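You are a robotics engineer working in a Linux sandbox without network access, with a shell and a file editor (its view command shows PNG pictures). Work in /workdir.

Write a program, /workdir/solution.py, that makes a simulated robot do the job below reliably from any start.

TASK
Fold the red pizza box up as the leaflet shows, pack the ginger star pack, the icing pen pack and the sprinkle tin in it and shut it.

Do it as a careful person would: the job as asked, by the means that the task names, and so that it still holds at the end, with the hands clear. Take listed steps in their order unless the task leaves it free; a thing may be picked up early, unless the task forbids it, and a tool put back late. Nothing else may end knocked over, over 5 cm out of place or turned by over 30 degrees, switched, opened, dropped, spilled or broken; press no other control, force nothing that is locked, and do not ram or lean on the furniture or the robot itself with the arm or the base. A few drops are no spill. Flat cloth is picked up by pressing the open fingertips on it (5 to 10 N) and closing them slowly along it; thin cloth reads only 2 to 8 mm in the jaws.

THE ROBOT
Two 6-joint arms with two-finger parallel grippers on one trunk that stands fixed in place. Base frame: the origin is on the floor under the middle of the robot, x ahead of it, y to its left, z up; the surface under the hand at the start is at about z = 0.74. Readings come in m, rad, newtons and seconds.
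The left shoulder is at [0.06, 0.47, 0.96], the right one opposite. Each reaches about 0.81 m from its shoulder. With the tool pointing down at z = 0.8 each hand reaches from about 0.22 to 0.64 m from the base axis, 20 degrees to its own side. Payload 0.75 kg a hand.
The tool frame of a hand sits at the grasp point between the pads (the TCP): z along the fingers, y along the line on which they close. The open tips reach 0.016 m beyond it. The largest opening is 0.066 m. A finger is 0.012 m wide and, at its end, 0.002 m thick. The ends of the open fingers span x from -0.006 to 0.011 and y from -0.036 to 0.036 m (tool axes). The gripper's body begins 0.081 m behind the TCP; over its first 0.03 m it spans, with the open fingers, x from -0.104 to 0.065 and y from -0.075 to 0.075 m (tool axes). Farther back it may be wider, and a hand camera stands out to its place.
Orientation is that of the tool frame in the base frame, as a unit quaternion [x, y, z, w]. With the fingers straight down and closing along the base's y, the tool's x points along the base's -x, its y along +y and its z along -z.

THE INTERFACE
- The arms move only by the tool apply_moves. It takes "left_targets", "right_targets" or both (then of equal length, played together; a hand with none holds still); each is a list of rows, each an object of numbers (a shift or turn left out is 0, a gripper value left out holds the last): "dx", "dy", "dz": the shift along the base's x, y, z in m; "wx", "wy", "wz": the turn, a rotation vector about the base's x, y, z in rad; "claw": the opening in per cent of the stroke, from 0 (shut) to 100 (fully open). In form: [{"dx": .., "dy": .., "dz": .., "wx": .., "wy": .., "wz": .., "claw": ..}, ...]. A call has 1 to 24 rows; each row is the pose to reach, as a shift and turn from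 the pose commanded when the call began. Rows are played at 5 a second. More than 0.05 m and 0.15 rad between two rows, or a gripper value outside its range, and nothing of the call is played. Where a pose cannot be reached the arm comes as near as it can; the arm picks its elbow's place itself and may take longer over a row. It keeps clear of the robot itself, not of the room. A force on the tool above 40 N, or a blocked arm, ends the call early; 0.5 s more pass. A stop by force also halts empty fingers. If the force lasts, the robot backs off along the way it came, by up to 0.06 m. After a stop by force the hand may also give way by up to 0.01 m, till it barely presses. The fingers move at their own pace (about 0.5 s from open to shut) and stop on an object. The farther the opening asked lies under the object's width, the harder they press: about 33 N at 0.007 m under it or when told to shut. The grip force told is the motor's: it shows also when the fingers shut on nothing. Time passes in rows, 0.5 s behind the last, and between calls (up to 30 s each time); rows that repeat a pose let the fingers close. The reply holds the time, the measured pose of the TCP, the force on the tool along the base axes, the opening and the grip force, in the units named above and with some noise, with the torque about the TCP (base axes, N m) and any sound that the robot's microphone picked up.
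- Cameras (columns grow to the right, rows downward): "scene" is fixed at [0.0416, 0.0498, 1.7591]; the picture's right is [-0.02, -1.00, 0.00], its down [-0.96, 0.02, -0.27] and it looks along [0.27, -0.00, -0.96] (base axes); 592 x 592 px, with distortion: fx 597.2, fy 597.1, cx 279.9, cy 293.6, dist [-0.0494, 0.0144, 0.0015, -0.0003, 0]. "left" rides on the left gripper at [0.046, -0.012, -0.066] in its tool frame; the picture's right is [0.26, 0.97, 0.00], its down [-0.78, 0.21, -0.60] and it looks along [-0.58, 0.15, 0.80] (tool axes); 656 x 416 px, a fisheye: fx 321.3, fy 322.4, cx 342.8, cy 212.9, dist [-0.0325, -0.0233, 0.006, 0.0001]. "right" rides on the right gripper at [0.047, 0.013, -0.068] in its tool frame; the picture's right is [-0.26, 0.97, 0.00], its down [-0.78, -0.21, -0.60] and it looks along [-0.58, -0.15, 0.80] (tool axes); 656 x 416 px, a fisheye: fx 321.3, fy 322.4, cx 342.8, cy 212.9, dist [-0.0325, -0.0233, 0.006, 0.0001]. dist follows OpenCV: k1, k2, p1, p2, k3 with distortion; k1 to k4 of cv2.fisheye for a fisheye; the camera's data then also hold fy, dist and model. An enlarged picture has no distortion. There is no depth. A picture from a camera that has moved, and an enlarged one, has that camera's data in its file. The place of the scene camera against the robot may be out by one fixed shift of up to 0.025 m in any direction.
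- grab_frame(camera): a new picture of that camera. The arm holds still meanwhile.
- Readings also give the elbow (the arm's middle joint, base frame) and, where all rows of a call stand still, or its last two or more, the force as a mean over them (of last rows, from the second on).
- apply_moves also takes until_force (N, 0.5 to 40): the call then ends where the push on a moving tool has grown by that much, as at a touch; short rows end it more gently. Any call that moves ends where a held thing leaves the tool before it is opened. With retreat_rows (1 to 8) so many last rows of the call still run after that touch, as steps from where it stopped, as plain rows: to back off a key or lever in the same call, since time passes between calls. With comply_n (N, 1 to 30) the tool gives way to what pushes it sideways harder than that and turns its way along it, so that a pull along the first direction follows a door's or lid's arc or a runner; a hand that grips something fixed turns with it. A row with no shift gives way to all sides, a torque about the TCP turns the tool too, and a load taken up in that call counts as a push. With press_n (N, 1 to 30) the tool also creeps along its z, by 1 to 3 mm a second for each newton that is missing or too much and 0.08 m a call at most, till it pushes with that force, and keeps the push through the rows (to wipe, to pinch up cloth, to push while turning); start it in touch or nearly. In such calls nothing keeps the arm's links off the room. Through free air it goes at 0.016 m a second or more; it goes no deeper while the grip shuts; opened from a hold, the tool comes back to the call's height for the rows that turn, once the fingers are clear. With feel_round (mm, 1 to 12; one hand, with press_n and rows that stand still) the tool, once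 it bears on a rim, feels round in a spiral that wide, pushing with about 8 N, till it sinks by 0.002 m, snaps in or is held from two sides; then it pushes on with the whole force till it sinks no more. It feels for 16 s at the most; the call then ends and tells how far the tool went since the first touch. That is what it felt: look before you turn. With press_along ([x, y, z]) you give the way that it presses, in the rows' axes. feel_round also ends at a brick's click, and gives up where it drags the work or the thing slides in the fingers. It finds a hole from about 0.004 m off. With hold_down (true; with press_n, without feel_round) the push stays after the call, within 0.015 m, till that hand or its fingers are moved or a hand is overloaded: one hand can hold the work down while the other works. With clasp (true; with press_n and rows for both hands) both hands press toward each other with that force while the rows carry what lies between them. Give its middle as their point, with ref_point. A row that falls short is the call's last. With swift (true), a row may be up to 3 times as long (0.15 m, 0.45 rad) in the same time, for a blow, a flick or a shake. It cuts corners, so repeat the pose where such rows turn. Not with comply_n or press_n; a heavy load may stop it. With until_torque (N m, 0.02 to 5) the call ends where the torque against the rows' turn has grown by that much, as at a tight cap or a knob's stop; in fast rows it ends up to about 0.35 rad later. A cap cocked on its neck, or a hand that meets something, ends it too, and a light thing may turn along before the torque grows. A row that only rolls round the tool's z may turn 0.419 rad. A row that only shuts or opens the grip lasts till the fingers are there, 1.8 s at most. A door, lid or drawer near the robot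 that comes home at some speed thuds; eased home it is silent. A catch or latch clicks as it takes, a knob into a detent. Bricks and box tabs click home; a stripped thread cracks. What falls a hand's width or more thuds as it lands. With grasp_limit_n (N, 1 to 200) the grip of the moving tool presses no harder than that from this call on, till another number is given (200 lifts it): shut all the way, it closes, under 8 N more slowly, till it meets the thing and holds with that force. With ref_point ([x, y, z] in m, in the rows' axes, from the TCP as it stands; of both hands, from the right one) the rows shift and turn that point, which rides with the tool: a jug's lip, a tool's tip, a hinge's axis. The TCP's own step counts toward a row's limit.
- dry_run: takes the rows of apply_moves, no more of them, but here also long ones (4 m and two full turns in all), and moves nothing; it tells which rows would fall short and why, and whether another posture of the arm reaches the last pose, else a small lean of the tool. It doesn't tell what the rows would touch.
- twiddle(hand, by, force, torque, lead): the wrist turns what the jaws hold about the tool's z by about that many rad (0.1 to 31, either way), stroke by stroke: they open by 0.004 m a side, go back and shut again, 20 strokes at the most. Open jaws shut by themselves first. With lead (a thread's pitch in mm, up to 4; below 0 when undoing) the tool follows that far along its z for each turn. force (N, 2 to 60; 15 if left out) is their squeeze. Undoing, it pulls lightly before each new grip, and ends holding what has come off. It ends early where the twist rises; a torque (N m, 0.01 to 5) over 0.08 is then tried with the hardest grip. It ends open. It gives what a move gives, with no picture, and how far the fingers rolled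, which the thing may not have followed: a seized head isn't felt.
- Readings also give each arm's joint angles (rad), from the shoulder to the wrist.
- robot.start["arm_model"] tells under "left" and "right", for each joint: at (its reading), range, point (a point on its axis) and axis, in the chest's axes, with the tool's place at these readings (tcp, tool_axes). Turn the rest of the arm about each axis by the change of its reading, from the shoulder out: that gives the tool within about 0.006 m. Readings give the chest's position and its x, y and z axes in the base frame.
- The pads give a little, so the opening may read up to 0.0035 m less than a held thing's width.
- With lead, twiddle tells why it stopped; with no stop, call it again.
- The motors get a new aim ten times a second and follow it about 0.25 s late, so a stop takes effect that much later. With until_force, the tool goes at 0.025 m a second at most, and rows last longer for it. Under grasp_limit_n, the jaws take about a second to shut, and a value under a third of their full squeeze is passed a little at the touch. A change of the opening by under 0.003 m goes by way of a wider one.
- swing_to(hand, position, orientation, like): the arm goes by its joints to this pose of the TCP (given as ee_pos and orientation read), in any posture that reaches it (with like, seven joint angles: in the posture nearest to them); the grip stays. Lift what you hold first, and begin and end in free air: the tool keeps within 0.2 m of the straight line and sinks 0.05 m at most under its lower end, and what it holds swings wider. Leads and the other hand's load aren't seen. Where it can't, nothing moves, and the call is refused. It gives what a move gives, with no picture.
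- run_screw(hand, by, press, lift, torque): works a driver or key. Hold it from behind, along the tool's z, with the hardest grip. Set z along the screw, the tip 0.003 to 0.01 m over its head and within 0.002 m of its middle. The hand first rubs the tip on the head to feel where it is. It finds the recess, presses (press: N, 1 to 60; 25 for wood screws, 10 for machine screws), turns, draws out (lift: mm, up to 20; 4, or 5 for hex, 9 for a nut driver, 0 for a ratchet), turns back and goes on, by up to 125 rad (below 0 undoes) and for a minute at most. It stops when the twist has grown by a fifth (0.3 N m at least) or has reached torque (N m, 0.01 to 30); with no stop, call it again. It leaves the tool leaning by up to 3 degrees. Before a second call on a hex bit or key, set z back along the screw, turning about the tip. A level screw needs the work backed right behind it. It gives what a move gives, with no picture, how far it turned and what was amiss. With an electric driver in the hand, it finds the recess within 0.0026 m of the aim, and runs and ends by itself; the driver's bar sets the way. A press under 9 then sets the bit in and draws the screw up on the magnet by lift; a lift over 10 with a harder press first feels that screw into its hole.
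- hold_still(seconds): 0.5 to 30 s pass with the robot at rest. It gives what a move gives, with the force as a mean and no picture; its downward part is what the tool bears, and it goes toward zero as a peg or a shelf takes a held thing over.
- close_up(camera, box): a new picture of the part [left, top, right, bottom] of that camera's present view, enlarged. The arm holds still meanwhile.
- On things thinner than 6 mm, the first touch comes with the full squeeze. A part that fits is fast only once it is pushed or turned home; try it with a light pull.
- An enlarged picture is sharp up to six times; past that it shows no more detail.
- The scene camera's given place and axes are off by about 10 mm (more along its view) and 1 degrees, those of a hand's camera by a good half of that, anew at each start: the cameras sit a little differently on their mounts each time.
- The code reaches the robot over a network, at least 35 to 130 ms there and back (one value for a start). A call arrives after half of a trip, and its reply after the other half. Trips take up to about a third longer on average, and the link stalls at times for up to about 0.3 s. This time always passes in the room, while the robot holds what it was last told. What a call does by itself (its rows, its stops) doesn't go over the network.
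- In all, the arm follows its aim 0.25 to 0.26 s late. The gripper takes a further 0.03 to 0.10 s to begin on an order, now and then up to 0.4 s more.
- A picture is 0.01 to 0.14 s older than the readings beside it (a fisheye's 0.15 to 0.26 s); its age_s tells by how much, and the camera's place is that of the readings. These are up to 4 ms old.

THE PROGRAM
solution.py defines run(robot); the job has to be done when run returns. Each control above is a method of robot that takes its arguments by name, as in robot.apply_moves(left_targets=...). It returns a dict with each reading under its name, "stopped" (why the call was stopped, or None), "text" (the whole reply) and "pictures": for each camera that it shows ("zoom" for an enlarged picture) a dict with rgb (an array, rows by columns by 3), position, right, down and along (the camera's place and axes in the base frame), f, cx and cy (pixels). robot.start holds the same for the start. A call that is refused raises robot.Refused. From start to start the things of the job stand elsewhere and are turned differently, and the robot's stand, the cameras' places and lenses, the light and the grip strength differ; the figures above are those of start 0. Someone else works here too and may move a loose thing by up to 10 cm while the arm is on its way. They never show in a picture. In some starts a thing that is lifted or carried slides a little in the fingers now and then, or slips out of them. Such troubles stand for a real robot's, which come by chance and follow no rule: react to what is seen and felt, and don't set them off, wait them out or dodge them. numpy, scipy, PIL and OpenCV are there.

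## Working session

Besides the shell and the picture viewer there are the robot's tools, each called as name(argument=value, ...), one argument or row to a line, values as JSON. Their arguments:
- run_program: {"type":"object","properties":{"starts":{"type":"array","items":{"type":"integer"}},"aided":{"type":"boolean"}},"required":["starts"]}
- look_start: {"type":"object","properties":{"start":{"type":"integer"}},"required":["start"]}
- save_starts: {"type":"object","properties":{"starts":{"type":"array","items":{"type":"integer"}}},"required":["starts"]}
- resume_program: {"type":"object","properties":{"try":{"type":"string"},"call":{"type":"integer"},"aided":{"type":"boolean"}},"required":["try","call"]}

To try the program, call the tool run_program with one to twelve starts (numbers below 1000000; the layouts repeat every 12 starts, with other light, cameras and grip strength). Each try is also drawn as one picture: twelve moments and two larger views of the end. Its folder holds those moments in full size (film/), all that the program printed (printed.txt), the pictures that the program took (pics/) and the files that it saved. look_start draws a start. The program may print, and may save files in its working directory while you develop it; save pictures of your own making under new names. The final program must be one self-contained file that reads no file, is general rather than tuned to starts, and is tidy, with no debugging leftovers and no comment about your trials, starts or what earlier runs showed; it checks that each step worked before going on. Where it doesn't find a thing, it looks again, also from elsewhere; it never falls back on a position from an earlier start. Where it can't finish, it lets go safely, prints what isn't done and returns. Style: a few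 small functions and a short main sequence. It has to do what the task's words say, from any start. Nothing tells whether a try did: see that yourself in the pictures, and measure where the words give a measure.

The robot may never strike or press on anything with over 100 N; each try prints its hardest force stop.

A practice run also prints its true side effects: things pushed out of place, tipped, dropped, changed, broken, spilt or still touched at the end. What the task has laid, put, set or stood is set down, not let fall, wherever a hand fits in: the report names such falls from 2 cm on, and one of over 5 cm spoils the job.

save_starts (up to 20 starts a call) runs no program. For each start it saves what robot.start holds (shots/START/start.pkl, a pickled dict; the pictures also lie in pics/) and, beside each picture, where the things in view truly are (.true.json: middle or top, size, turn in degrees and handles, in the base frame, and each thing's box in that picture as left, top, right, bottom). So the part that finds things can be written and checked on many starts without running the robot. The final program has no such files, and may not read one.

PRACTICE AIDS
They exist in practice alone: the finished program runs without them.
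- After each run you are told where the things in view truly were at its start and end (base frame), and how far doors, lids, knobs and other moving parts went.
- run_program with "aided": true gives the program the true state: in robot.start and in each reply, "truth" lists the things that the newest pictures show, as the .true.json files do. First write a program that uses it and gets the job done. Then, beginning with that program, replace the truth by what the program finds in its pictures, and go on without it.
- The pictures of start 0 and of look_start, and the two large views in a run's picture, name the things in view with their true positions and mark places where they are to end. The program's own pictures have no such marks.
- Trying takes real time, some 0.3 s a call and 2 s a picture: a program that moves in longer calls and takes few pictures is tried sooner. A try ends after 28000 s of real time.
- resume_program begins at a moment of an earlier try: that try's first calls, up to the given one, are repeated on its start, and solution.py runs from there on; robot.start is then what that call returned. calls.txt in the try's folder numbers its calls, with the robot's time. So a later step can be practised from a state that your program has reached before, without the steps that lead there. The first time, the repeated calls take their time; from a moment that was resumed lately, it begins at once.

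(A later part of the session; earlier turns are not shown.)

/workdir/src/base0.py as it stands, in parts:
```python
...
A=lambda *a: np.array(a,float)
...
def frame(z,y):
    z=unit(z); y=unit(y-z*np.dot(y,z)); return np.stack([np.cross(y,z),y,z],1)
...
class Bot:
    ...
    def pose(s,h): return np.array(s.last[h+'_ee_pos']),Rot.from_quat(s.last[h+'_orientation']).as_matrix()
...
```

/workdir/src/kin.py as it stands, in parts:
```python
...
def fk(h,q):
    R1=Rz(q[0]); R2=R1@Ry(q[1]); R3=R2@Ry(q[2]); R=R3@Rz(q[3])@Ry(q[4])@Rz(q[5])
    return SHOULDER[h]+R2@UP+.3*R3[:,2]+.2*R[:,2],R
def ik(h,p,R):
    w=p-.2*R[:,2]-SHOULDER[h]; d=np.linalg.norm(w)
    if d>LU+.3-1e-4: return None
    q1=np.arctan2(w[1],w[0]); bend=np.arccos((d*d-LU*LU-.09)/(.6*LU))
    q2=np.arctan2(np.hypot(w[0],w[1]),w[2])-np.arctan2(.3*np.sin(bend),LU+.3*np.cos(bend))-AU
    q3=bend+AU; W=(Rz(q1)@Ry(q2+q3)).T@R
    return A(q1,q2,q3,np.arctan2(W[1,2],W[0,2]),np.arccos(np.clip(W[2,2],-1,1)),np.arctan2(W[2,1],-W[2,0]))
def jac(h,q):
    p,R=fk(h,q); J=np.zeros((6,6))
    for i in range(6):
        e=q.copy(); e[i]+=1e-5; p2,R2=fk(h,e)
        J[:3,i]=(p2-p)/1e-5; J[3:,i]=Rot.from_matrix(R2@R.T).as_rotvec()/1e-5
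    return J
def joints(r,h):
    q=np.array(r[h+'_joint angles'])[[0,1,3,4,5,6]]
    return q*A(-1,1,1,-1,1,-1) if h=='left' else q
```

run_program(
  starts=[0,10],
  aided=true,
)

```text
start 0: the program ran to its end; ended at 240 s after 199 calls; force stops 0; side effects: none; picture: runs/006_start0/film.png
truly, at the start (base frame, m): red pizza box middle [0.315, -0.044, 0.741], turned -179.0 degrees; ginger star pack middle [0.548, 0.277, 0.753], turned -11.0 degrees; red pizza box inside top [0.315, -0.046, 0.743], turned -179.0 degrees; icing pen pack middle [0.316, 0.277, 0.75], turned -98.0 degrees; sprinkle tin middle [0.231, 0.228, 0.753], turned -39.0 degrees; red pizza box left side middle [0.423, -0.041, 0.741], turned to -0.0 degrees (shut 90.0, open 0.0); red pizza box front wall middle [0.312, 0.069, 0.741], turned to -0.0 degrees (shut 90.0, open 0.0); red pizza box left front ear middle [0.42, 0.071, 0.741], turned to -0.0 degrees (shut 90.0, open 0.0); red pizza box wall top middle [0.311, 0.099, 0.741], turned to -0.0 degrees (shut 90.0, open 0.0); red pizza box back wall middle [0.317, -0.157, 0.741], turned to -0.0 degrees (shut 90.0, open 0.0); red pizza box right side middle [0.206, -0.046, 0.741], turned to -0.0 degrees (shut 90.0, open 0.0); red pizza box left back ear middle [0.425, -0.154, 0.741], turned to 0.0 degrees (shut 90.0, open 0.0); red pizza box inner wall middle [0.311, 0.129, 0.741], turned to -0.0 degrees (shut 90.0, open 0.0); red pizza box right front ear middle [0.204, 0.066, 0.741], turned to -0.0 degrees (shut 90.0, open 0.0); red pizza box right back ear middle [0.209, -0.159, 0.741], turned to 0.0 degrees (shut 90.0, open 0.0); red pizza box lid middle [0.32, -0.265, 0.741], turned to 0.0 degrees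 (shut 90.0, open 0.0)
truly, at the end (base frame, m): red pizza box middle [0.297, -0.037, 0.742], turned -176.0 degrees; ginger star pack middle [0.548, 0.277, 0.753], turned -11.0 degrees; red pizza box inside top [0.297, -0.039, 0.743], turned -176.0 degrees; icing pen pack middle [0.316, 0.277, 0.75], turned -98.0 degrees; sprinkle tin middle [0.231, 0.228, 0.753], turned -39.0 degrees; red pizza box lid flap middle [0.32, -0.361, 0.742], turned to 0.0 degrees (shut 90.0, open 0.0); red pizza box lid middle [0.313, -0.258, 0.742], turned to -0.0 degrees (shut 90.0, open 0.0); red pizza box right lid wing middle [0.215, -0.268, 0.741], turned to 0.0 degrees (shut 90.0, open 0.0); red pizza box left lid wing middle [0.41, -0.255, 0.742], turned to 0.0 degrees (shut 90.0, open 0.0); red pizza box inner wall middle [0.284, 0.135, 0.742], turned to -0.0 degrees (shut 90.0, open 0.0); red pizza box wall top middle [0.286, 0.105, 0.742], turned to -0.0 degrees (shut 90.0, open 0.0); red pizza box back wall middle [0.305, -0.15, 0.742], turned to -0.0 degrees (shut 90.0, open 0.0); red pizza box right back ear middle [0.197, -0.157, 0.742], turned to 0.1 degrees (shut 90.0, open 0.0)
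truly, parts that move: red pizza box left side turns from 90 (shut) to 0 (open) degrees: -0 at the start, -0 to -0 on the way, -0 at the end; red pizza box front wall turns from 90 (shut) to 0 (open) degrees: -0 at the start, -0 to -0 on the way, 0 at the end; red pizza box left front ear turns from 90 (shut) to 0 (open) degrees: -0 at the start, -0 to -0 on the way, 0 at the end; red pizza box wall top turns from 90 (shut) to 0 (open) degrees: -0 at the start, -0 to -0 on the way, -0 at the end; red pizza box back wall turns from 90 (shut) to 0 (open) degrees: -0 at the start, -0 to -0 on the way, -0 at the end; red pizza box right side turns from 90 (shut) to 0 (open) degrees: -0 at the start, -0 to -0 on the way, 0 at the end; red pizza box left back ear turns from 90 (shut) to 0 (open) degrees: 0 at the start, 0 to 0.1 on the way, 0.1 at the end; red pizza box inner wall turns from 90 (shut) to 0 (open) degrees: -0 at the start, -0 to -0 on the way, -0 at the end

start 10: the program ran to its end; ended at 238 s after 199 calls; force stops 0; side effects: none; picture: runs/006_start10/film.png
truly, at the start (base frame, m): red pizza box middle [0.398, -0.049, 0.741], turned -174.0 degrees; ginger star pack middle [0.539, 0.25, 0.753], turned 175.0 degrees; red pizza box inside top [0.398, -0.05, 0.743], turned -174.0 degrees; icing pen pack middle [0.408, 0.267, 0.75], turned -91.0 degrees; sprinkle tin middle [0.32, 0.227, 0.753], turned 15.0 degrees; red pizza box right side middle [0.291, -0.06, 0.741], turned to -0.0 degrees (shut 90.0, open 0.0); red pizza box front wall middle [0.387, 0.064, 0.741], turned to -0.0 degrees (shut 90.0, open 0.0); red pizza box right front ear middle [0.279, 0.052, 0.741], turned to -0.0 degrees (shut 90.0, open 0.0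); red pizza box back wall middle [0.41, -0.161, 0.741], turned to -0.0 degrees (shut 90.0, open 0.0); red pizza box right back ear middle [0.302, -0.172, 0.741], turned to 0.0 degrees (shut 90.0, open 0.0); red pizza box wall top middle [0.384, 0.094, 0.741], turned to -0.0 degrees (shut 90.0, open 0.0); red pizza box left side middle [0.506, -0.038, 0.741], turned to -0.0 degrees (shut 90.0, open 0.0); red pizza box inner wall middle [0.381, 0.123, 0.741], turned to -0.0 degrees (shut 90.0, open 0.0); red pizza box left front ear middle [0.494, 0.074, 0.741], turned to -0.0 degrees (shut 90.0, open 0.0); red pizza box left back ear middle [0.517, -0.15, 0.741], turned to 0.0 degrees (shut 90.0, open 0.0); red pizza box lid middle [0.421, -0.269, 0.741], turned to 0.0 degrees (shut 90.0, open 0.0)
truly, at the end (base frame, m): red pizza box middle [0.398, -0.049, 0.741], turned -174.0 degrees; ginger star pack middle [0.539, 0.25, 0.753], turned 175.0 degrees; red pizza box inside top [0.398, -0.05, 0.743], turned -174.0 degrees; icing pen pack middle [0.408, 0.267, 0.75], turned -91.0 degrees; sprinkle tin middle [0.32, 0.227, 0.753], turned 15.0 degrees; red pizza box lid flap middle [0.431, -0.372, 0.741], turned to 0.0 degrees (shut 90.0, open 0.0); red pizza box right lid wing middle [0.324, -0.282, 0.741], turned to 0.0 degrees (shut 90.0, open 0.0); red pizza box lid middle [0.421, -0.269, 0.741], turned to 0.0 degrees (shut 90.0, open 0.0); red pizza box right back ear middle [0.302, -0.172, 0.741], turned to 0.0 degrees (shut 90.0, open 0.0); red pizza box left lid wing middle [0.518, -0.262, 0.741], turned to 0.0 degrees (shut 90.0, open 0.0); red pizza box inner wall middle [0.381, 0.123, 0.741], turned to -0.0 degrees (shut 90.0, open 0.0); red pizza box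 back wall middle [0.41, -0.161, 0.741], turned to -0.0 degrees (shut 90.0, open 0.0)
truly, parts that move: red pizza box right side turns from 90 (shut) to 0 (open) degrees: -0 at the start, -0 to -0 on the way, -0 at the end; red pizza box front wall turns from 90 (shut) to 0 (open) degrees: -0 at the start, -0 to -0 on the way, -0 at the end; red pizza box right front ear turns from 90 (shut) to 0 (open) degrees: -0 at the start, -0 to -0 on the way, -0 at the end; red pizza box back wall turns from 90 (shut) to 0 (open) degrees: -0 at the start, -0 to -0 on the way, -0 at the end; red pizza box right back ear turns from 90 (shut) to 0 (open) degrees: 0 at the start, 0 to 0 on the way, 0 at the end; red pizza box wall top turns from 90 (shut) to 0 (open) degrees: -0 at the start, -0 to -0 on the way, -0 at the end; red pizza box left side turns from 90 (shut) to 0 (open) degrees: -0 at the start, -0 to -0 on the way, -0 at the end; red pizza box inner wall turns from 90 (shut) to 0 (open) degrees: -0 at the start, -0 to -0 on the way, -0 at the end
```

```bash
cd /workdir; ls runs/*/ | tail -20
```

```text
printed.txt
solution.py

runs/006_start0/:
calls.txt
film
film.png
log.pkl
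pics
printed.txt
solution.py

runs/006_start10/:
calls.txt
film
film.png
log.pkl
pics
printed.txt
solution.py
```

```bash
cd /workdir; cat > tmp/a.py <<'EOF'
exec(open('src/base0.py').read()+open('src/kin.py').read())
for s in (0,10):
  T,log=pickle.load(open(f'runs/006_start{s}/log.pkl','rb'))
  for h in('right','left'):
    L=[e for e in log if e['h']==h]
    Q=np.array([ik(h,np.array(e['r'][h+'_ee_pos']),Rot.from_quat(e['r'][h+'_orientation']).as_matrix()) for e in L])
    Qr=np.array([joints(e['r'],h) for e in L])
    C=np.array([ik(h,*e['cmd']) if ik(h,*e['cmd']) is not None else np.full(6,np.nan) for e in L])
    print(s,h,'ik-read',(Q-Qr).mean(0)*1e3,(Q-Qr).std(0)*1e3)
    print('   fk-read',np.mean([fk(h,q)[0]-e['r'][h+'_ee_pos'] for q,e in zip(Qr,L)],0)*1e3,np.std([fk(h,q)[0]-e['r'][h+'_ee_pos'] for q,e in zip(Qr,L)],0)*1e3)
    tau=np.array([jac(h,q).T@np.r_[e['r'][h+'_ft_force'],e['r'][h+'_ft_torque']] for q,e in zip(Qr,L)])
    E=(C-Q)[1:]; D=np.diff(Q,axis=0); tau=tau[1:]
    for j in range(6):
        ok=np.isfinite(E[:,j]); up=ok&(D[:,j]>.01); dn=ok&(D[:,j]<-.01)
        k=np.polyfit(E[ok,j],tau[ok,j],1)
        print('  j',j,'up %.1f+-%.1f dn %.1f+-%.1f mrad'%(E[up,j].mean()*1e3,E[up,j].std()*1e3,E[dn,j].mean()*1e3,E[dn,j].std()*1e3),'tau=%.1f*e%+.2f res %.3f'%(*k,np.std(tau[ok,j]-np.polyval(k,E[ok,j]))))
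EOF
python3 tmp/a.py
```

```text
0 right ik-read [ 0.0049 -0.5672 -0.1088 -0.2195  0.3139  0.9185] [0.706  0.851  1.2115 1.2509 1.3594 1.1904]
   fk-read [-0.0462  0.004  -0.274 ] [0.2743 0.2874 0.282 ]
  j 0 up 5.8+-8.5 dn -0.9+-9.7 mrad tau=-9.8*e+0.01 res 0.381
  j 1 up 22.7+-7.1 dn -0.1+-7.7 mrad tau=-1.6*e+0.25 res 0.464
  j 2 up 1.2+-9.4 dn -19.3+-10.6 mrad tau=-85.3*e-0.60 res 1.298
  j 3 up -0.5+-23.0 dn -9.6+-24.4 mrad tau=-0.8*e+0.01 res 0.152
  j 4 up -8.3+-12.7 dn -14.7+-13.3 mrad tau=18.5*e+0.27 res 1.137
  j 5 up 9.4+-22.9 dn 1.6+-23.7 mrad tau=-0.2*e+0.00 res 0.062
0 left ik-read [-0.1305 -0.7199  0.4985  0.9027 -0.1482 -1.2659] [0.6815 1.3277 2.401  1.3074 1.9837 1.4691]
   fk-read [-0.0419 -0.0261 -0.2662] [0.32   0.2649 0.3532]
  j 0 up 6.6+-23.9 dn 8.9+-22.4 mrad tau=1.3*e-0.04 res 0.568
  j 1 up 102.4+-45.9 dn 61.7+-35.8 mrad tau=3.5*e+0.04 res 0.784
  j 2 up -176.0+-75.7 dn -239.4+-94.5 mrad tau=-7.0*e-1.57 res 2.150
  j 3 up -39.3+-47.8 dn -34.8+-38.0 mrad tau=-0.2*e-0.00 res 0.165
  j 4 up 135.8+-58.4 dn 121.6+-49.5 mrad tau=5.1*e-0.82 res 1.680
  j 5 up 32.0+-48.9 dn 51.4+-59.4 mrad tau=0.1*e-0.00 res 0.060
10 right ik-read [ 0.1984 -0.6207 -0.0877 -0.6228  0.2929  1.358 ] [0.7262 0.9311 1.4464 1.2377 1.4162 1.5314]
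   fk-read [-0.0199  0.0051 -0.3217] [0.2905 0.3293 0.3686]
  j 0 up 5.6+-6.3 dn -4.3+-5.8 mrad tau=-16.1*e+0.02 res 0.445
  j 1 up 22.1+-4.8 dn -4.8+-7.5 mrad tau=21.7*e+0.12 res 0.502
  j 2 up -3.5+-7.8 dn -30.0+-11.1 mrad tau=-106.4*e-1.60 res 1.378
  j 3 up -1.3+-21.7 dn -11.5+-32.2 mrad tau=0.6*e+0.01 res 0.121
  j 4 up 7.0+-11.0 dn -1.5+-7.8 mrad tau=63.2*e-0.06 res 1.371
  j 5 up 14.0+-32.5 dn 0.5+-21.9 mrad tau=-0.1*e+0.00 res 0.046
10 left ik-read [-0.1909 -0.8254  0.5823  1.1621 -0.1706 -1.7171] [0.7042 2.3526 4.6601 2.0109 2.7679 2.395 ]
   fk-read [-0.0294  0.0015 -0.2857] [0.3252 0.3127 0.4014]
  j 0 up 8.4+-15.2 dn 5.0+-5.9 mrad tau=-5.7*e+0.10 res 0.523
  j 1 up 64.0+-33.0 dn 40.1+-41.7 mrad tau=3.6*e+0.01 res 0.737
  j 2 up -103.3+-81.3 dn -126.4+-66.9 mrad tau=-3.4*e-0.38 res 2.220
  j 3 up -38.3+-28.1 dn -36.4+-32.1 mrad tau=-0.2*e+0.00 res 0.134
  j 4 up 55.6+-49.1 dn 42.2+-45.2 mrad tau=-1.8*e+0.07 res 1.675
  j 5 up 33.7+-39.7 dn 36.7+-32.3 mrad tau=0.1*e-0.00 res 0.065
```

```bash
cd /workdir; cat > tmp/a.py <<'EOF'
exec(open('src/base0.py').read()+open('src/kin.py').read())
T,log=pickle.load(open(f'runs/006_start10/log.pkl','rb'))
ks=set()
for e in log: ks|=set(e['r'].keys())
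print(ks)
for h in('right','left'):
    L=[e for e in log if e['h']==h]
    for i,e in enumerate(L[:32]):
        p=np.array(e['r'][h+'_ee_pos']);R=Rot.from_quat(e['r'][h+'_orientation']).as_matrix()
        q=ik(h,p,R);c=ik(h,*e['cmd'])
        tau=jac(h,q).T@np.r_[e['r'][h+'_ft_force'],e['r'][h+'_ft_torque']]
        if h=='left' and i<22 or i<12: print(i,((p-e['cmd'][0])*1e3).round(0),np.degrees(Rot.from_matrix(R@e['cmd'][1].T).as_rotvec()).round(1),q.round(1),None if c is None else ((c-q)*1e3).round(0),tau.round(1))
EOF
python3 tmp/a.py
```

```text
{'chest axes', 'left hand out of reach, approached as far as the arm can', 'right_gripper_force', 'left_elbow', 'right_joint angles', 'chest position', 'right_ee_pos', 'left_orientation', 'time_s', 'stopped', 'left_joint angles', 'left_ee_pos', 'left_grip_width', 'right_ft_torque', 'right_orientation', 'right_ft_force', 'left_ft_torque', "right joints allow a turn about the tool's z of", "left joints allow a turn about the tool's z of", 'right_elbow', 'text', 'right_grip_width', 'left_ft_force', 'left_gripper_force'}
0 [-5. -7.  4.] [ 0.3  1.1 -0.9] [ 0.7  0.8  1.3  0.2  1.3 -0. ] [ 11.  27. -40. -19.   2.   3.] [ 0.1  0.8  2.4 -0.2  1.6  0. ]
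1 [-4. -4. -5.] [ 0.2  1.7 -0.2] [0.8 0.8 1.3 0.1 1.2 0.1] [ 10.  -3. -18. -24.  -0.  18.] [-0.4 -0.1 -2.3 -0.  -1.7 -0. ]
2 [-6. -4. -6.] [-0.3  2.  -0.4] [ 0.7  0.7  1.3  0.2  1.2 -0. ] [  6.  -8. -14. -20.  -9.   8.] [ 0.   0.8 -0.4 -0.  -0.8  0. ]
3 [-5. -2.  4.] [ 0.5  0.9 -0.2] [ 0.7  0.8  1.3  0.2  1.3 -0. ] [  3.  20. -26. -18.  -2.   8.] [1.  0.6 2.2 0.1 1.5 0. ]
4 [-2. -7.  3.] [ 0.4  1.1 -0.4] [0.8 0.8 1.2 0.2 1.3 0.1] [ 14.  20. -30. -18.  -2.  15.] [ 0.2  0.7  2.5 -0.1  1.7 -0.1]
5 [-2.  1.  7.] [-0.3 -1.3  0.3] [0.7 0.9 1.  0.5 1.4 1.3] [ -9.  27. -21.  16.  14.  -5.] [-0.2 -1.6 -1.   0.2 -0.  -0. ]
6 [-5. -0.  3.] [-0.4 -0.7  0.1] [0.6 1.  0.8 0.5 1.6 1.3] [ -8.  31. -48.  11.  24.   2.] [ 0.9  1.3  2.6 -0.2  2.1 -0. ]
7 [-1. -5. -8.] [-1.8  0.2 -1. ] [0.7 0.9 1.2 0.5 1.3 1.3] [ -1.  -3. -17.  19.  11. -24.] [-0.7  0.1 -2.3  0.2 -2.  -0. ]
8 [-6. -1.  3.] [-0.9 -0.2 -0.6] [0.6 0.9 1.1 0.5 1.4 1.3] [ -9.  27. -40.   9.  17. -18.] [ 0.8  0.8  2.3 -0.2  1.7  0.1]
9 [-5.  0.  1.] [-1.  -0.2 -0.3] [0.6 1.  0.8 0.5 1.5 1.2] [-10.  22. -35.  12.  15. -12.] [ 1.6  1.3  2.7 -0.2  2.2  0. ]
10 [-2. -1. -6.] [ 0.4  1.9 -0.8] [ 0.6  0.6  1.3 -0.2  1.4  0.2] [ 11. -16.   9. -26. -15.   7.] [ 0.2 -0.4 -2.5 -0.  -1.8  0. ]
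11 [-4.  0.  2.] [0.7 0.9 0.8] [ 0.6  0.7  1.1 -0.1  1.5  0.2] [  2.  13. -15. -16.  -0.  21.] [-0.   1.3  2.7  0.1  1.7 -0. ]
0 [-2.  5. -5.] [ 1.7 -0.3 -0.3] [-1.   0.8  0.9 -0.1  1.3 -1.6] [  5.  -1. -11. -21.  -9.   4.] [0.4 0.9 2.6 0.4 2.1 0.1]
1 [-10.   7.  -5.] [ 2.1 -0.8  0.1] [-1.   1.2  0.3 -0.2  1.6 -1.5] None [ 0.1 -0.   0.4  0.1  0.7  0. ]
2 [ -5.   9. -15.] [ 2.8 -0.1  0.6] [-1.   0.8  1.  -0.1  1.3 -1.6] [  9.   3. -51. -30.  12.  25.] [ 0.9 -0.  -2.5  0.2 -2.3  0.1]
3 [-7. 11. -4.] [ 1.8 -0.6  0.3] [-1.   0.8  0.9 -0.1  1.3 -1.6] [ 10.  41. -87. -27.  26.  17.] [-0.3  1.1  2.8  0.1  2.2  0.1]
4 [-10.   7. -14.] [ 3.  -0.2  0.4] [-1.   0.7  1.2 -0.2  1.2 -1.6] [ 20.  -1. -39. -34.   5.  37.] [ 0.3 -0.4 -2.7 -0.2 -2.1 -0.1]
5 [-9.  5.  0.] [-1.   0.4  0. ] [-1.   0.8  1.3  0.5  0.4 -0.3] [  6.  35. -70. -25.  41.  46.] [-0.4 -1.7 -1.3 -0.1 -0.5 -0.1]
6 [ -7.  12. -16.] [ 0.5  0.7 -0.1] [-1.   0.7  1.4  0.6  0.4 -0.5] [ -4.   8. -70. -43.  44.  49.] [-0.5  0.8 -1.5  0.1 -0.9  0.1]
7 [-13.   8.  -6.] [-0.5  0.4 -0.6] [-1.   0.8  1.3  0.6  0.4 -0.3] [   7.   39. -100.  -47.   58.   61.] [ 0.5  0.2  2.  -0.2  1.1 -0. ]
8 [ -6.  11. -12.] [0.3 0.5 0.2] [-1.   0.8  1.3  0.5  0.4 -0.3] [ -1.  15. -70. -45.  39.  55.] [-0.4 -0.1 -1.7  0.1 -0.9  0. ]
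9 [-6. 10. -1.] [-0.5  0.1 -0.1] [-1.   0.8  1.3  0.6  0.4 -0.4] [ -2.  37. -79. -44.  45.  52.] [ 0.4 -0.5 -0.2  0.1 -0.   0. ]
10 [-12.   9.  -3.] [-0.2 -0.2  0. ] [-0.9  0.9  1.   0.4  1.2 -0.3] [   7.   67. -142.  -13.   72.   38.] [ 0.4  0.5  2.2 -0.2  1.9 -0. ]
11 [-13.   7.  -4.] [ 0.1 -0.2 -0.2] [-0.9  1.1  0.6  0.3  1.3 -0.2] [  11.  157. -328.  -11.  165.   51.] [ 0.6  1.3  2.5  0.   2.3 -0. ]
12 [ -8.  11. -15.] [ 0.6  0.6 -0.3] [-0.9  0.9  1.   0.3  1.2 -0.3] [  -1.   31. -110.   -6.   64.   17.] [-0.5 -0.8 -3.   0.2 -2.4  0.1]
13 [-9. 13. -4.] [0.1 0.3 0. ] [-0.9  0.9  1.   0.3  1.2 -0.4] [  -2.   67. -143.   -5.   68.   24.] [ 1.1  1.   2.8 -0.   2.3  0.1]
14 [-12.   9. -14.] [0.5 0.4 0.1] [-0.9  0.9  1.1  0.3  1.  -0.3] [  7.  25. -99. -11.  57.  29.] [-0.6  0.1 -2.1  0.  -1.7 -0. ]
15 [ -7.  11. -12.] [3.3 0.5 0.5] [-0.9  0.6  1.5 -0.4  0.6 -1.7] [ 10.  -1. -25. -72.  -9.  70.] [ 0.4 -0.4 -2.1  0.  -1.2  0.1]
16 [-8. 11. -9.] [2.8 0.4 1.1] [-1.   0.6  1.6 -0.4  0.6 -1.7] [ 11.  11. -39. -57.   1.  68.] [-0.3  0.4  0.2  0.  -0.   0. ]
17 [-12.   7. -11.] [ 3.2  0.3 -0.1] [-0.9  0.6  1.6 -0.4  0.6 -1.8] [ 22.   2. -26. -72.  -6.  70.] [-0.1  0.6 -1.7 -0.1 -1.1  0.1]
18 [-14.  10.  -2.] [2.6 0.3 0.7] [-0.9  0.6  1.6 -0.5  0.6 -1.7] [ 21.  32. -53. -65.   4.  76.] [-0.9  0.4  2.2  0.1  1.3 -0. ]
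19 [-8. 12. -4.] [2.5 0.2 1.1] [-1.   0.7  1.4 -0.2  0.7 -2. ] [ 10.  27. -50. -54.  -5.  61.] [ 0.1 -0.2  1.8  0.1  1.2  0. ]
20 [-11.   5.  -1.] [ 0.7 -0.8  0.3] [-0.9  0.8  1.1  0.3  1.4 -1.2] [ 15.  39. -83. -16.  35.  37.] [-0.1  0.2  1.1 -0.3  0.9 -0.1]
21 [-8. 10. -3.] [ 0.9 -0.6  0.4] [-0.9  0.9  0.9  0.3  1.6 -1.1] [   5.   59. -127.  -13.   54.   35.] [ 1.1  1.1  2.7 -0.1  2.2 -0.1]
```

```bash
cd /workdir
cat > src/vis0.py <<'EOF'
TABLE=.74; CARD=.003
def mirror(pts): return [(-x,y) for x,y in pts]
def whole(pts): return pts+mirror(pts)[::-1]
def _panels():
    P={'base':(None,None,None,whole([(81.5,86.6),(81.5,-86.5)])),
       'front':('base',(0,86.6),(1,0),whole([(83,139.5),(83,94),(81.5,86.6)])),
       'top':('front',(0,139.5),(1,0),whole([(78.6,146.6),(79,139.5)])),
       'inner':('top',(0,146.6),(1,0),whole([(27,196.3),(30,199.6),(60.7,199.6),(63.3,196.3),(75.2,196.3),(78.6,146.6)])),
       'back':('base',(0,-86.5),(-1,0),whole([(81.5,-86.5),(81.5,-139.5)])),
       'lid':('back',(0,-139.5),(-1,0),whole([(77.3,-139.5),(77.3,-302.7)])),
       'flap':('lid',(0,-302.7),(-1,0),whole([(72,-302.7),(60,-347)]))}
    for s,n in((1,'+'),(-1,'-')):
        m=lambda pts: pts if s>0 else mirror(pts)[::-1]
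        P['side'+n]=('base',(81.5*s,0),(0,-s),m([(81.5,83.2),(134.7,83.2),(134.7,-83.2),(81.5,-83.2)]))
        P['fear'+n]=('side'+n,(0,83.2),(1,0),m([(84.3,83.2),(84.3,142.3),(122.5,142.3),(132.8,122),(132.8,83.2)]))
        P['bear'+n]=('side'+n,(0,-83.2),(-1,0),m([(132.8,-83.2),(132.8,-122),(122.5,-142.3),(84.3,-142.3),(84.3,-83.2)]))
        P['wing'+n]=('lid',(77.3*s,0),(0,-s),m([(77.3,-146.5),(85,-148.5),(94.5,-155),(101.5,-162.5),(112,-178.5),(121.3,-195),(121.3,-277.5),(77.3,-296)]))
    return {n:(par,None if par is None else A(*piv,0)/1e3,None if par is None else A(*ax,0),np.c_[np.array(pts)/1e3,np.zeros(len(pts))]) for n,(par,piv,ax,pts) in P.items()}
PANELS=_panels()
def rotv(v): return cv2.Rodrigues(np.asarray(v,float))[0]
def place(pose,ang):
    """Rotation and shift of each panel, from flat-blank coordinates to the base frame."""
    out={}
    for n,(par,piv,ax,_) in PANELS.items():
        if par is None: out[n]=(rotv([0,0,pose[2]]),A(pose[0],pose[1],TABLE+CARD/2)); continue
        R,t=out[par]; H=rotv(ax*np.radians(ang.get(n,0.)))
        out[n]=(R@H,t+R@(piv-H@piv))
    return out
class Cam:
    def __init__(s,pic):
        s.pic=pic; s.p=np.array(pic['position'],float)
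        u,_,vt=np.linalg.svd(np.array([pic['right'],pic['down'],pic['along']],float).T); s.R=u@vt
        s.f=A(pic['f'],pic.get('fy',pic['f'])); s.c=A(pic['cx'],pic['cy']); s.model=pic.get('model'); s.k=np.array(pic.get('dist',[0]*5),float)
        s.rgb=np.asarray(pic['rgb'])
    def pix(s,P,p=None,R=None):
        d=(P-(s.p if p is None else p))@(s.R if R is None else R); k=s.k
        if s.model=='fisheye':
            r=np.hypot(d[...,0],d[...,1])+1e-9; t=np.minimum(np.arctan2(r,d[...,2]),1.5); t2=t*t
            return s.c+s.f*d[...,:2]*(t*(1+t2*(k[0]+t2*(k[1]+t2*(k[2]+t2*k[3]))))/r)[...,None]
        z=np.maximum(d[...,2],1e-3); x,y=d[...,0]/z,d[...,1]/z; r2=np.minimum(x*x+y*y,2); g=1+r2*(k[0]+r2*(k[1]+r2*k[4]))
        return s.c+s.f*np.stack([x*g+2*k[2]*x*y+k[3]*(r2+2*x*x),y*g+k[2]*(r2+2*y*y)+2*k[3]*x*y],-1)
def redness(rgb):
    f=cv2.GaussianBlur(rgb.astype(np.float32),(0,0),.7)
    return (f[...,0]-2*f[...,1]+f[...,2])/(f.sum(-1)+20),f.max(-1)
def sample(im,uv):
    sh=uv.shape[:-1]; uv=uv.reshape(-1,1,2).astype(np.float32)
    return np.concatenate([cv2.remap(im,uv[i:i+30000],None,cv2.INTER_LINEAR,borderValue=0) for i in range(0,len(uv),30000)]).reshape(sh+im.shape[2:])
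def inside(poly,q):
    a=poly[:,:2]; b=np.roll(a,-1,0); x,y=q[:,:1],q[:,1:2]
    with np.errstate(all='ignore'): return (((a[:,1]>y)!=(b[:,1]>y))&(x<a[:,0]+(y-a[:,1])*(b[:,0]-a[:,0])/(b[:,1]-a[:,1]))).sum(1)%2==1
def outline(step=.004):
    pts=[];nrm=[]
    for n,(_,_,_,poly) in PANELS.items():
        for a,b in zip(poly,np.roll(poly,-1,0)):
            L=np.linalg.norm(b-a); k=int(L/step)
            for i in range(k):
                pts.append(a+(b-a)*(i+.5)/k); nrm.append(A(-(b-a)[1],(b-a)[0],0)/L)
    pts=np.array(pts);nrm=np.array(nrm)
    ok=~np.any([inside(p[3],pts+nrm*d) for p in PANELS.values() for d in(.002,.006)],0)
    return pts[ok],nrm[ok]
EOF
cat > tmp/a.py <<'EOF'
exec(open('src/base0.py').read()+open('src/kin.py').read()+open('src/vis0.py').read())
from scipy.optimize import least_squares
import sys
def boxpose(T):
    c=np.array(T['red pizza box']['centre'][:2]); v=np.array(T['inner wall']['centre'][:2])-T['lid']['centre'][:2]
    return A(*c,np.arctan2(-v[0],v[1]))
pts,nrm=outline()
def fit(cam,pose):
    R,t=place(pose,{})['base']; P=pts@R.T+t; N=nrm@R.T
    P=P+np.outer(np.where(((cam.p-P)*N).sum(1)>0,-1,1),A(0,0,CARD/2))
    red,val=redness(cam.rgb); x=np.zeros(6)
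    for W in(40,25,15,8,5,3):
        pr=lambda x,P: cam.pix(P,cam.p+x[:3],rotv(x[3:])@cam.R)
        u=pr(x,P); tg=pr(x,P+np.cross(N,A(0,0,1))*1e-3)-u; n=np.c_[-tg[:,1],tg[:,0]]; n/=np.linalg.norm(n,axis=1)[:,None]+1e-9
        n*=np.sign((n*(pr(x,P+N*1e-3)-u)).sum(1))[:,None]
        s=np.arange(-W-3,W+3.1,.5); uv=u[:,None]+n[:,None]*s[None,:,None]
        r=sample(red,uv); v=sample(val,uv)
        g=(r[:,4:-8]-r[:,8:-4])*(r[:,:-12]>.12)*(r[:,12:]<.1)*(v[:,12:]>.6*v[:,:-12])*(v[:,:-12]>60)
        k=g.argmax(1); ok=g.max(1)>.06; tgt=u+n*s[6:-6][k][:,None]
        f=lambda x: np.r_[((pr(x,P[ok])-tgt[ok])*n[ok]).sum(1),x[:3]/.02,x[3:]/.1]
        o=least_squares(f,x,loss='cauchy',f_scale=max(.7,W/5),x_scale=[.01]*3+[.05]*3); x=o.x
    im=cam.rgb.copy()
    for q,k in zip(pr(x,P),ok): cv2.circle(im,tuple(int(a) for a in q),1,(0,255,0) if k else (0,0,255),-1)
    return x,ok.sum(),np.median(np.abs(o.fun)),im
if __name__=='__main__':
 for s in (10,0):
  T,log=pickle.load(open(f'runs/006_start{s}/log.pkl','rb')); ims=[]
  for e in log:
    if 'pic' not in e: continue
    h=e['h']; cam=Cam(e['pic']); x,n,m,im=fit(cam,boxpose(T)); ims.append(im)
    p=np.array(e['g'][h+'_ee_pos']);R=Rot.from_quat(e['g'][h+'_orientation']).as_matrix()
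    tip=p+.014*R[:,2]; tip2=cam.p+x[:3]+rotv(x[3:])@(tip-cam.p)
    q=ik(h,p,R); J=jac(h,q); tcp2=cam.p+x[:3]+rotv(x[3:])@(p-cam.p)
    print(s,h[0],n,'%.2f'%m,'tip',((tip2-tip)*1e3).round(1),'rot',np.degrees(x[3:]).round(1),'tool',np.degrees(R.T@x[3:]).round(1),'q',q.round(1),'dq',(np.linalg.solve(J,np.r_[tcp2-p,x[3:]])*1e3).round(0))
    if s==0 and len(ims)>8: break
  if s==10: cv2.imwrite('tmp/m.png',np.vstack([np.hstack(ims[i:i+3]) for i in(0,14)])[...,::-1])
EOF
python3 tmp/a.py; cp tmp/a.py tmp/flatfit.py
```

```text
Traceback (most recent call last):
  File "/workdir/tmp/a.py", line 31, in <module>
    p=np.array(e['g'][h+'_ee_pos']);R=Rot.from_quat(e['g'][h+'_orientation']).as_matrix()
               ~~~~~~^^^^^^^^^^^^^
KeyError: 'right_ee_pos'
```

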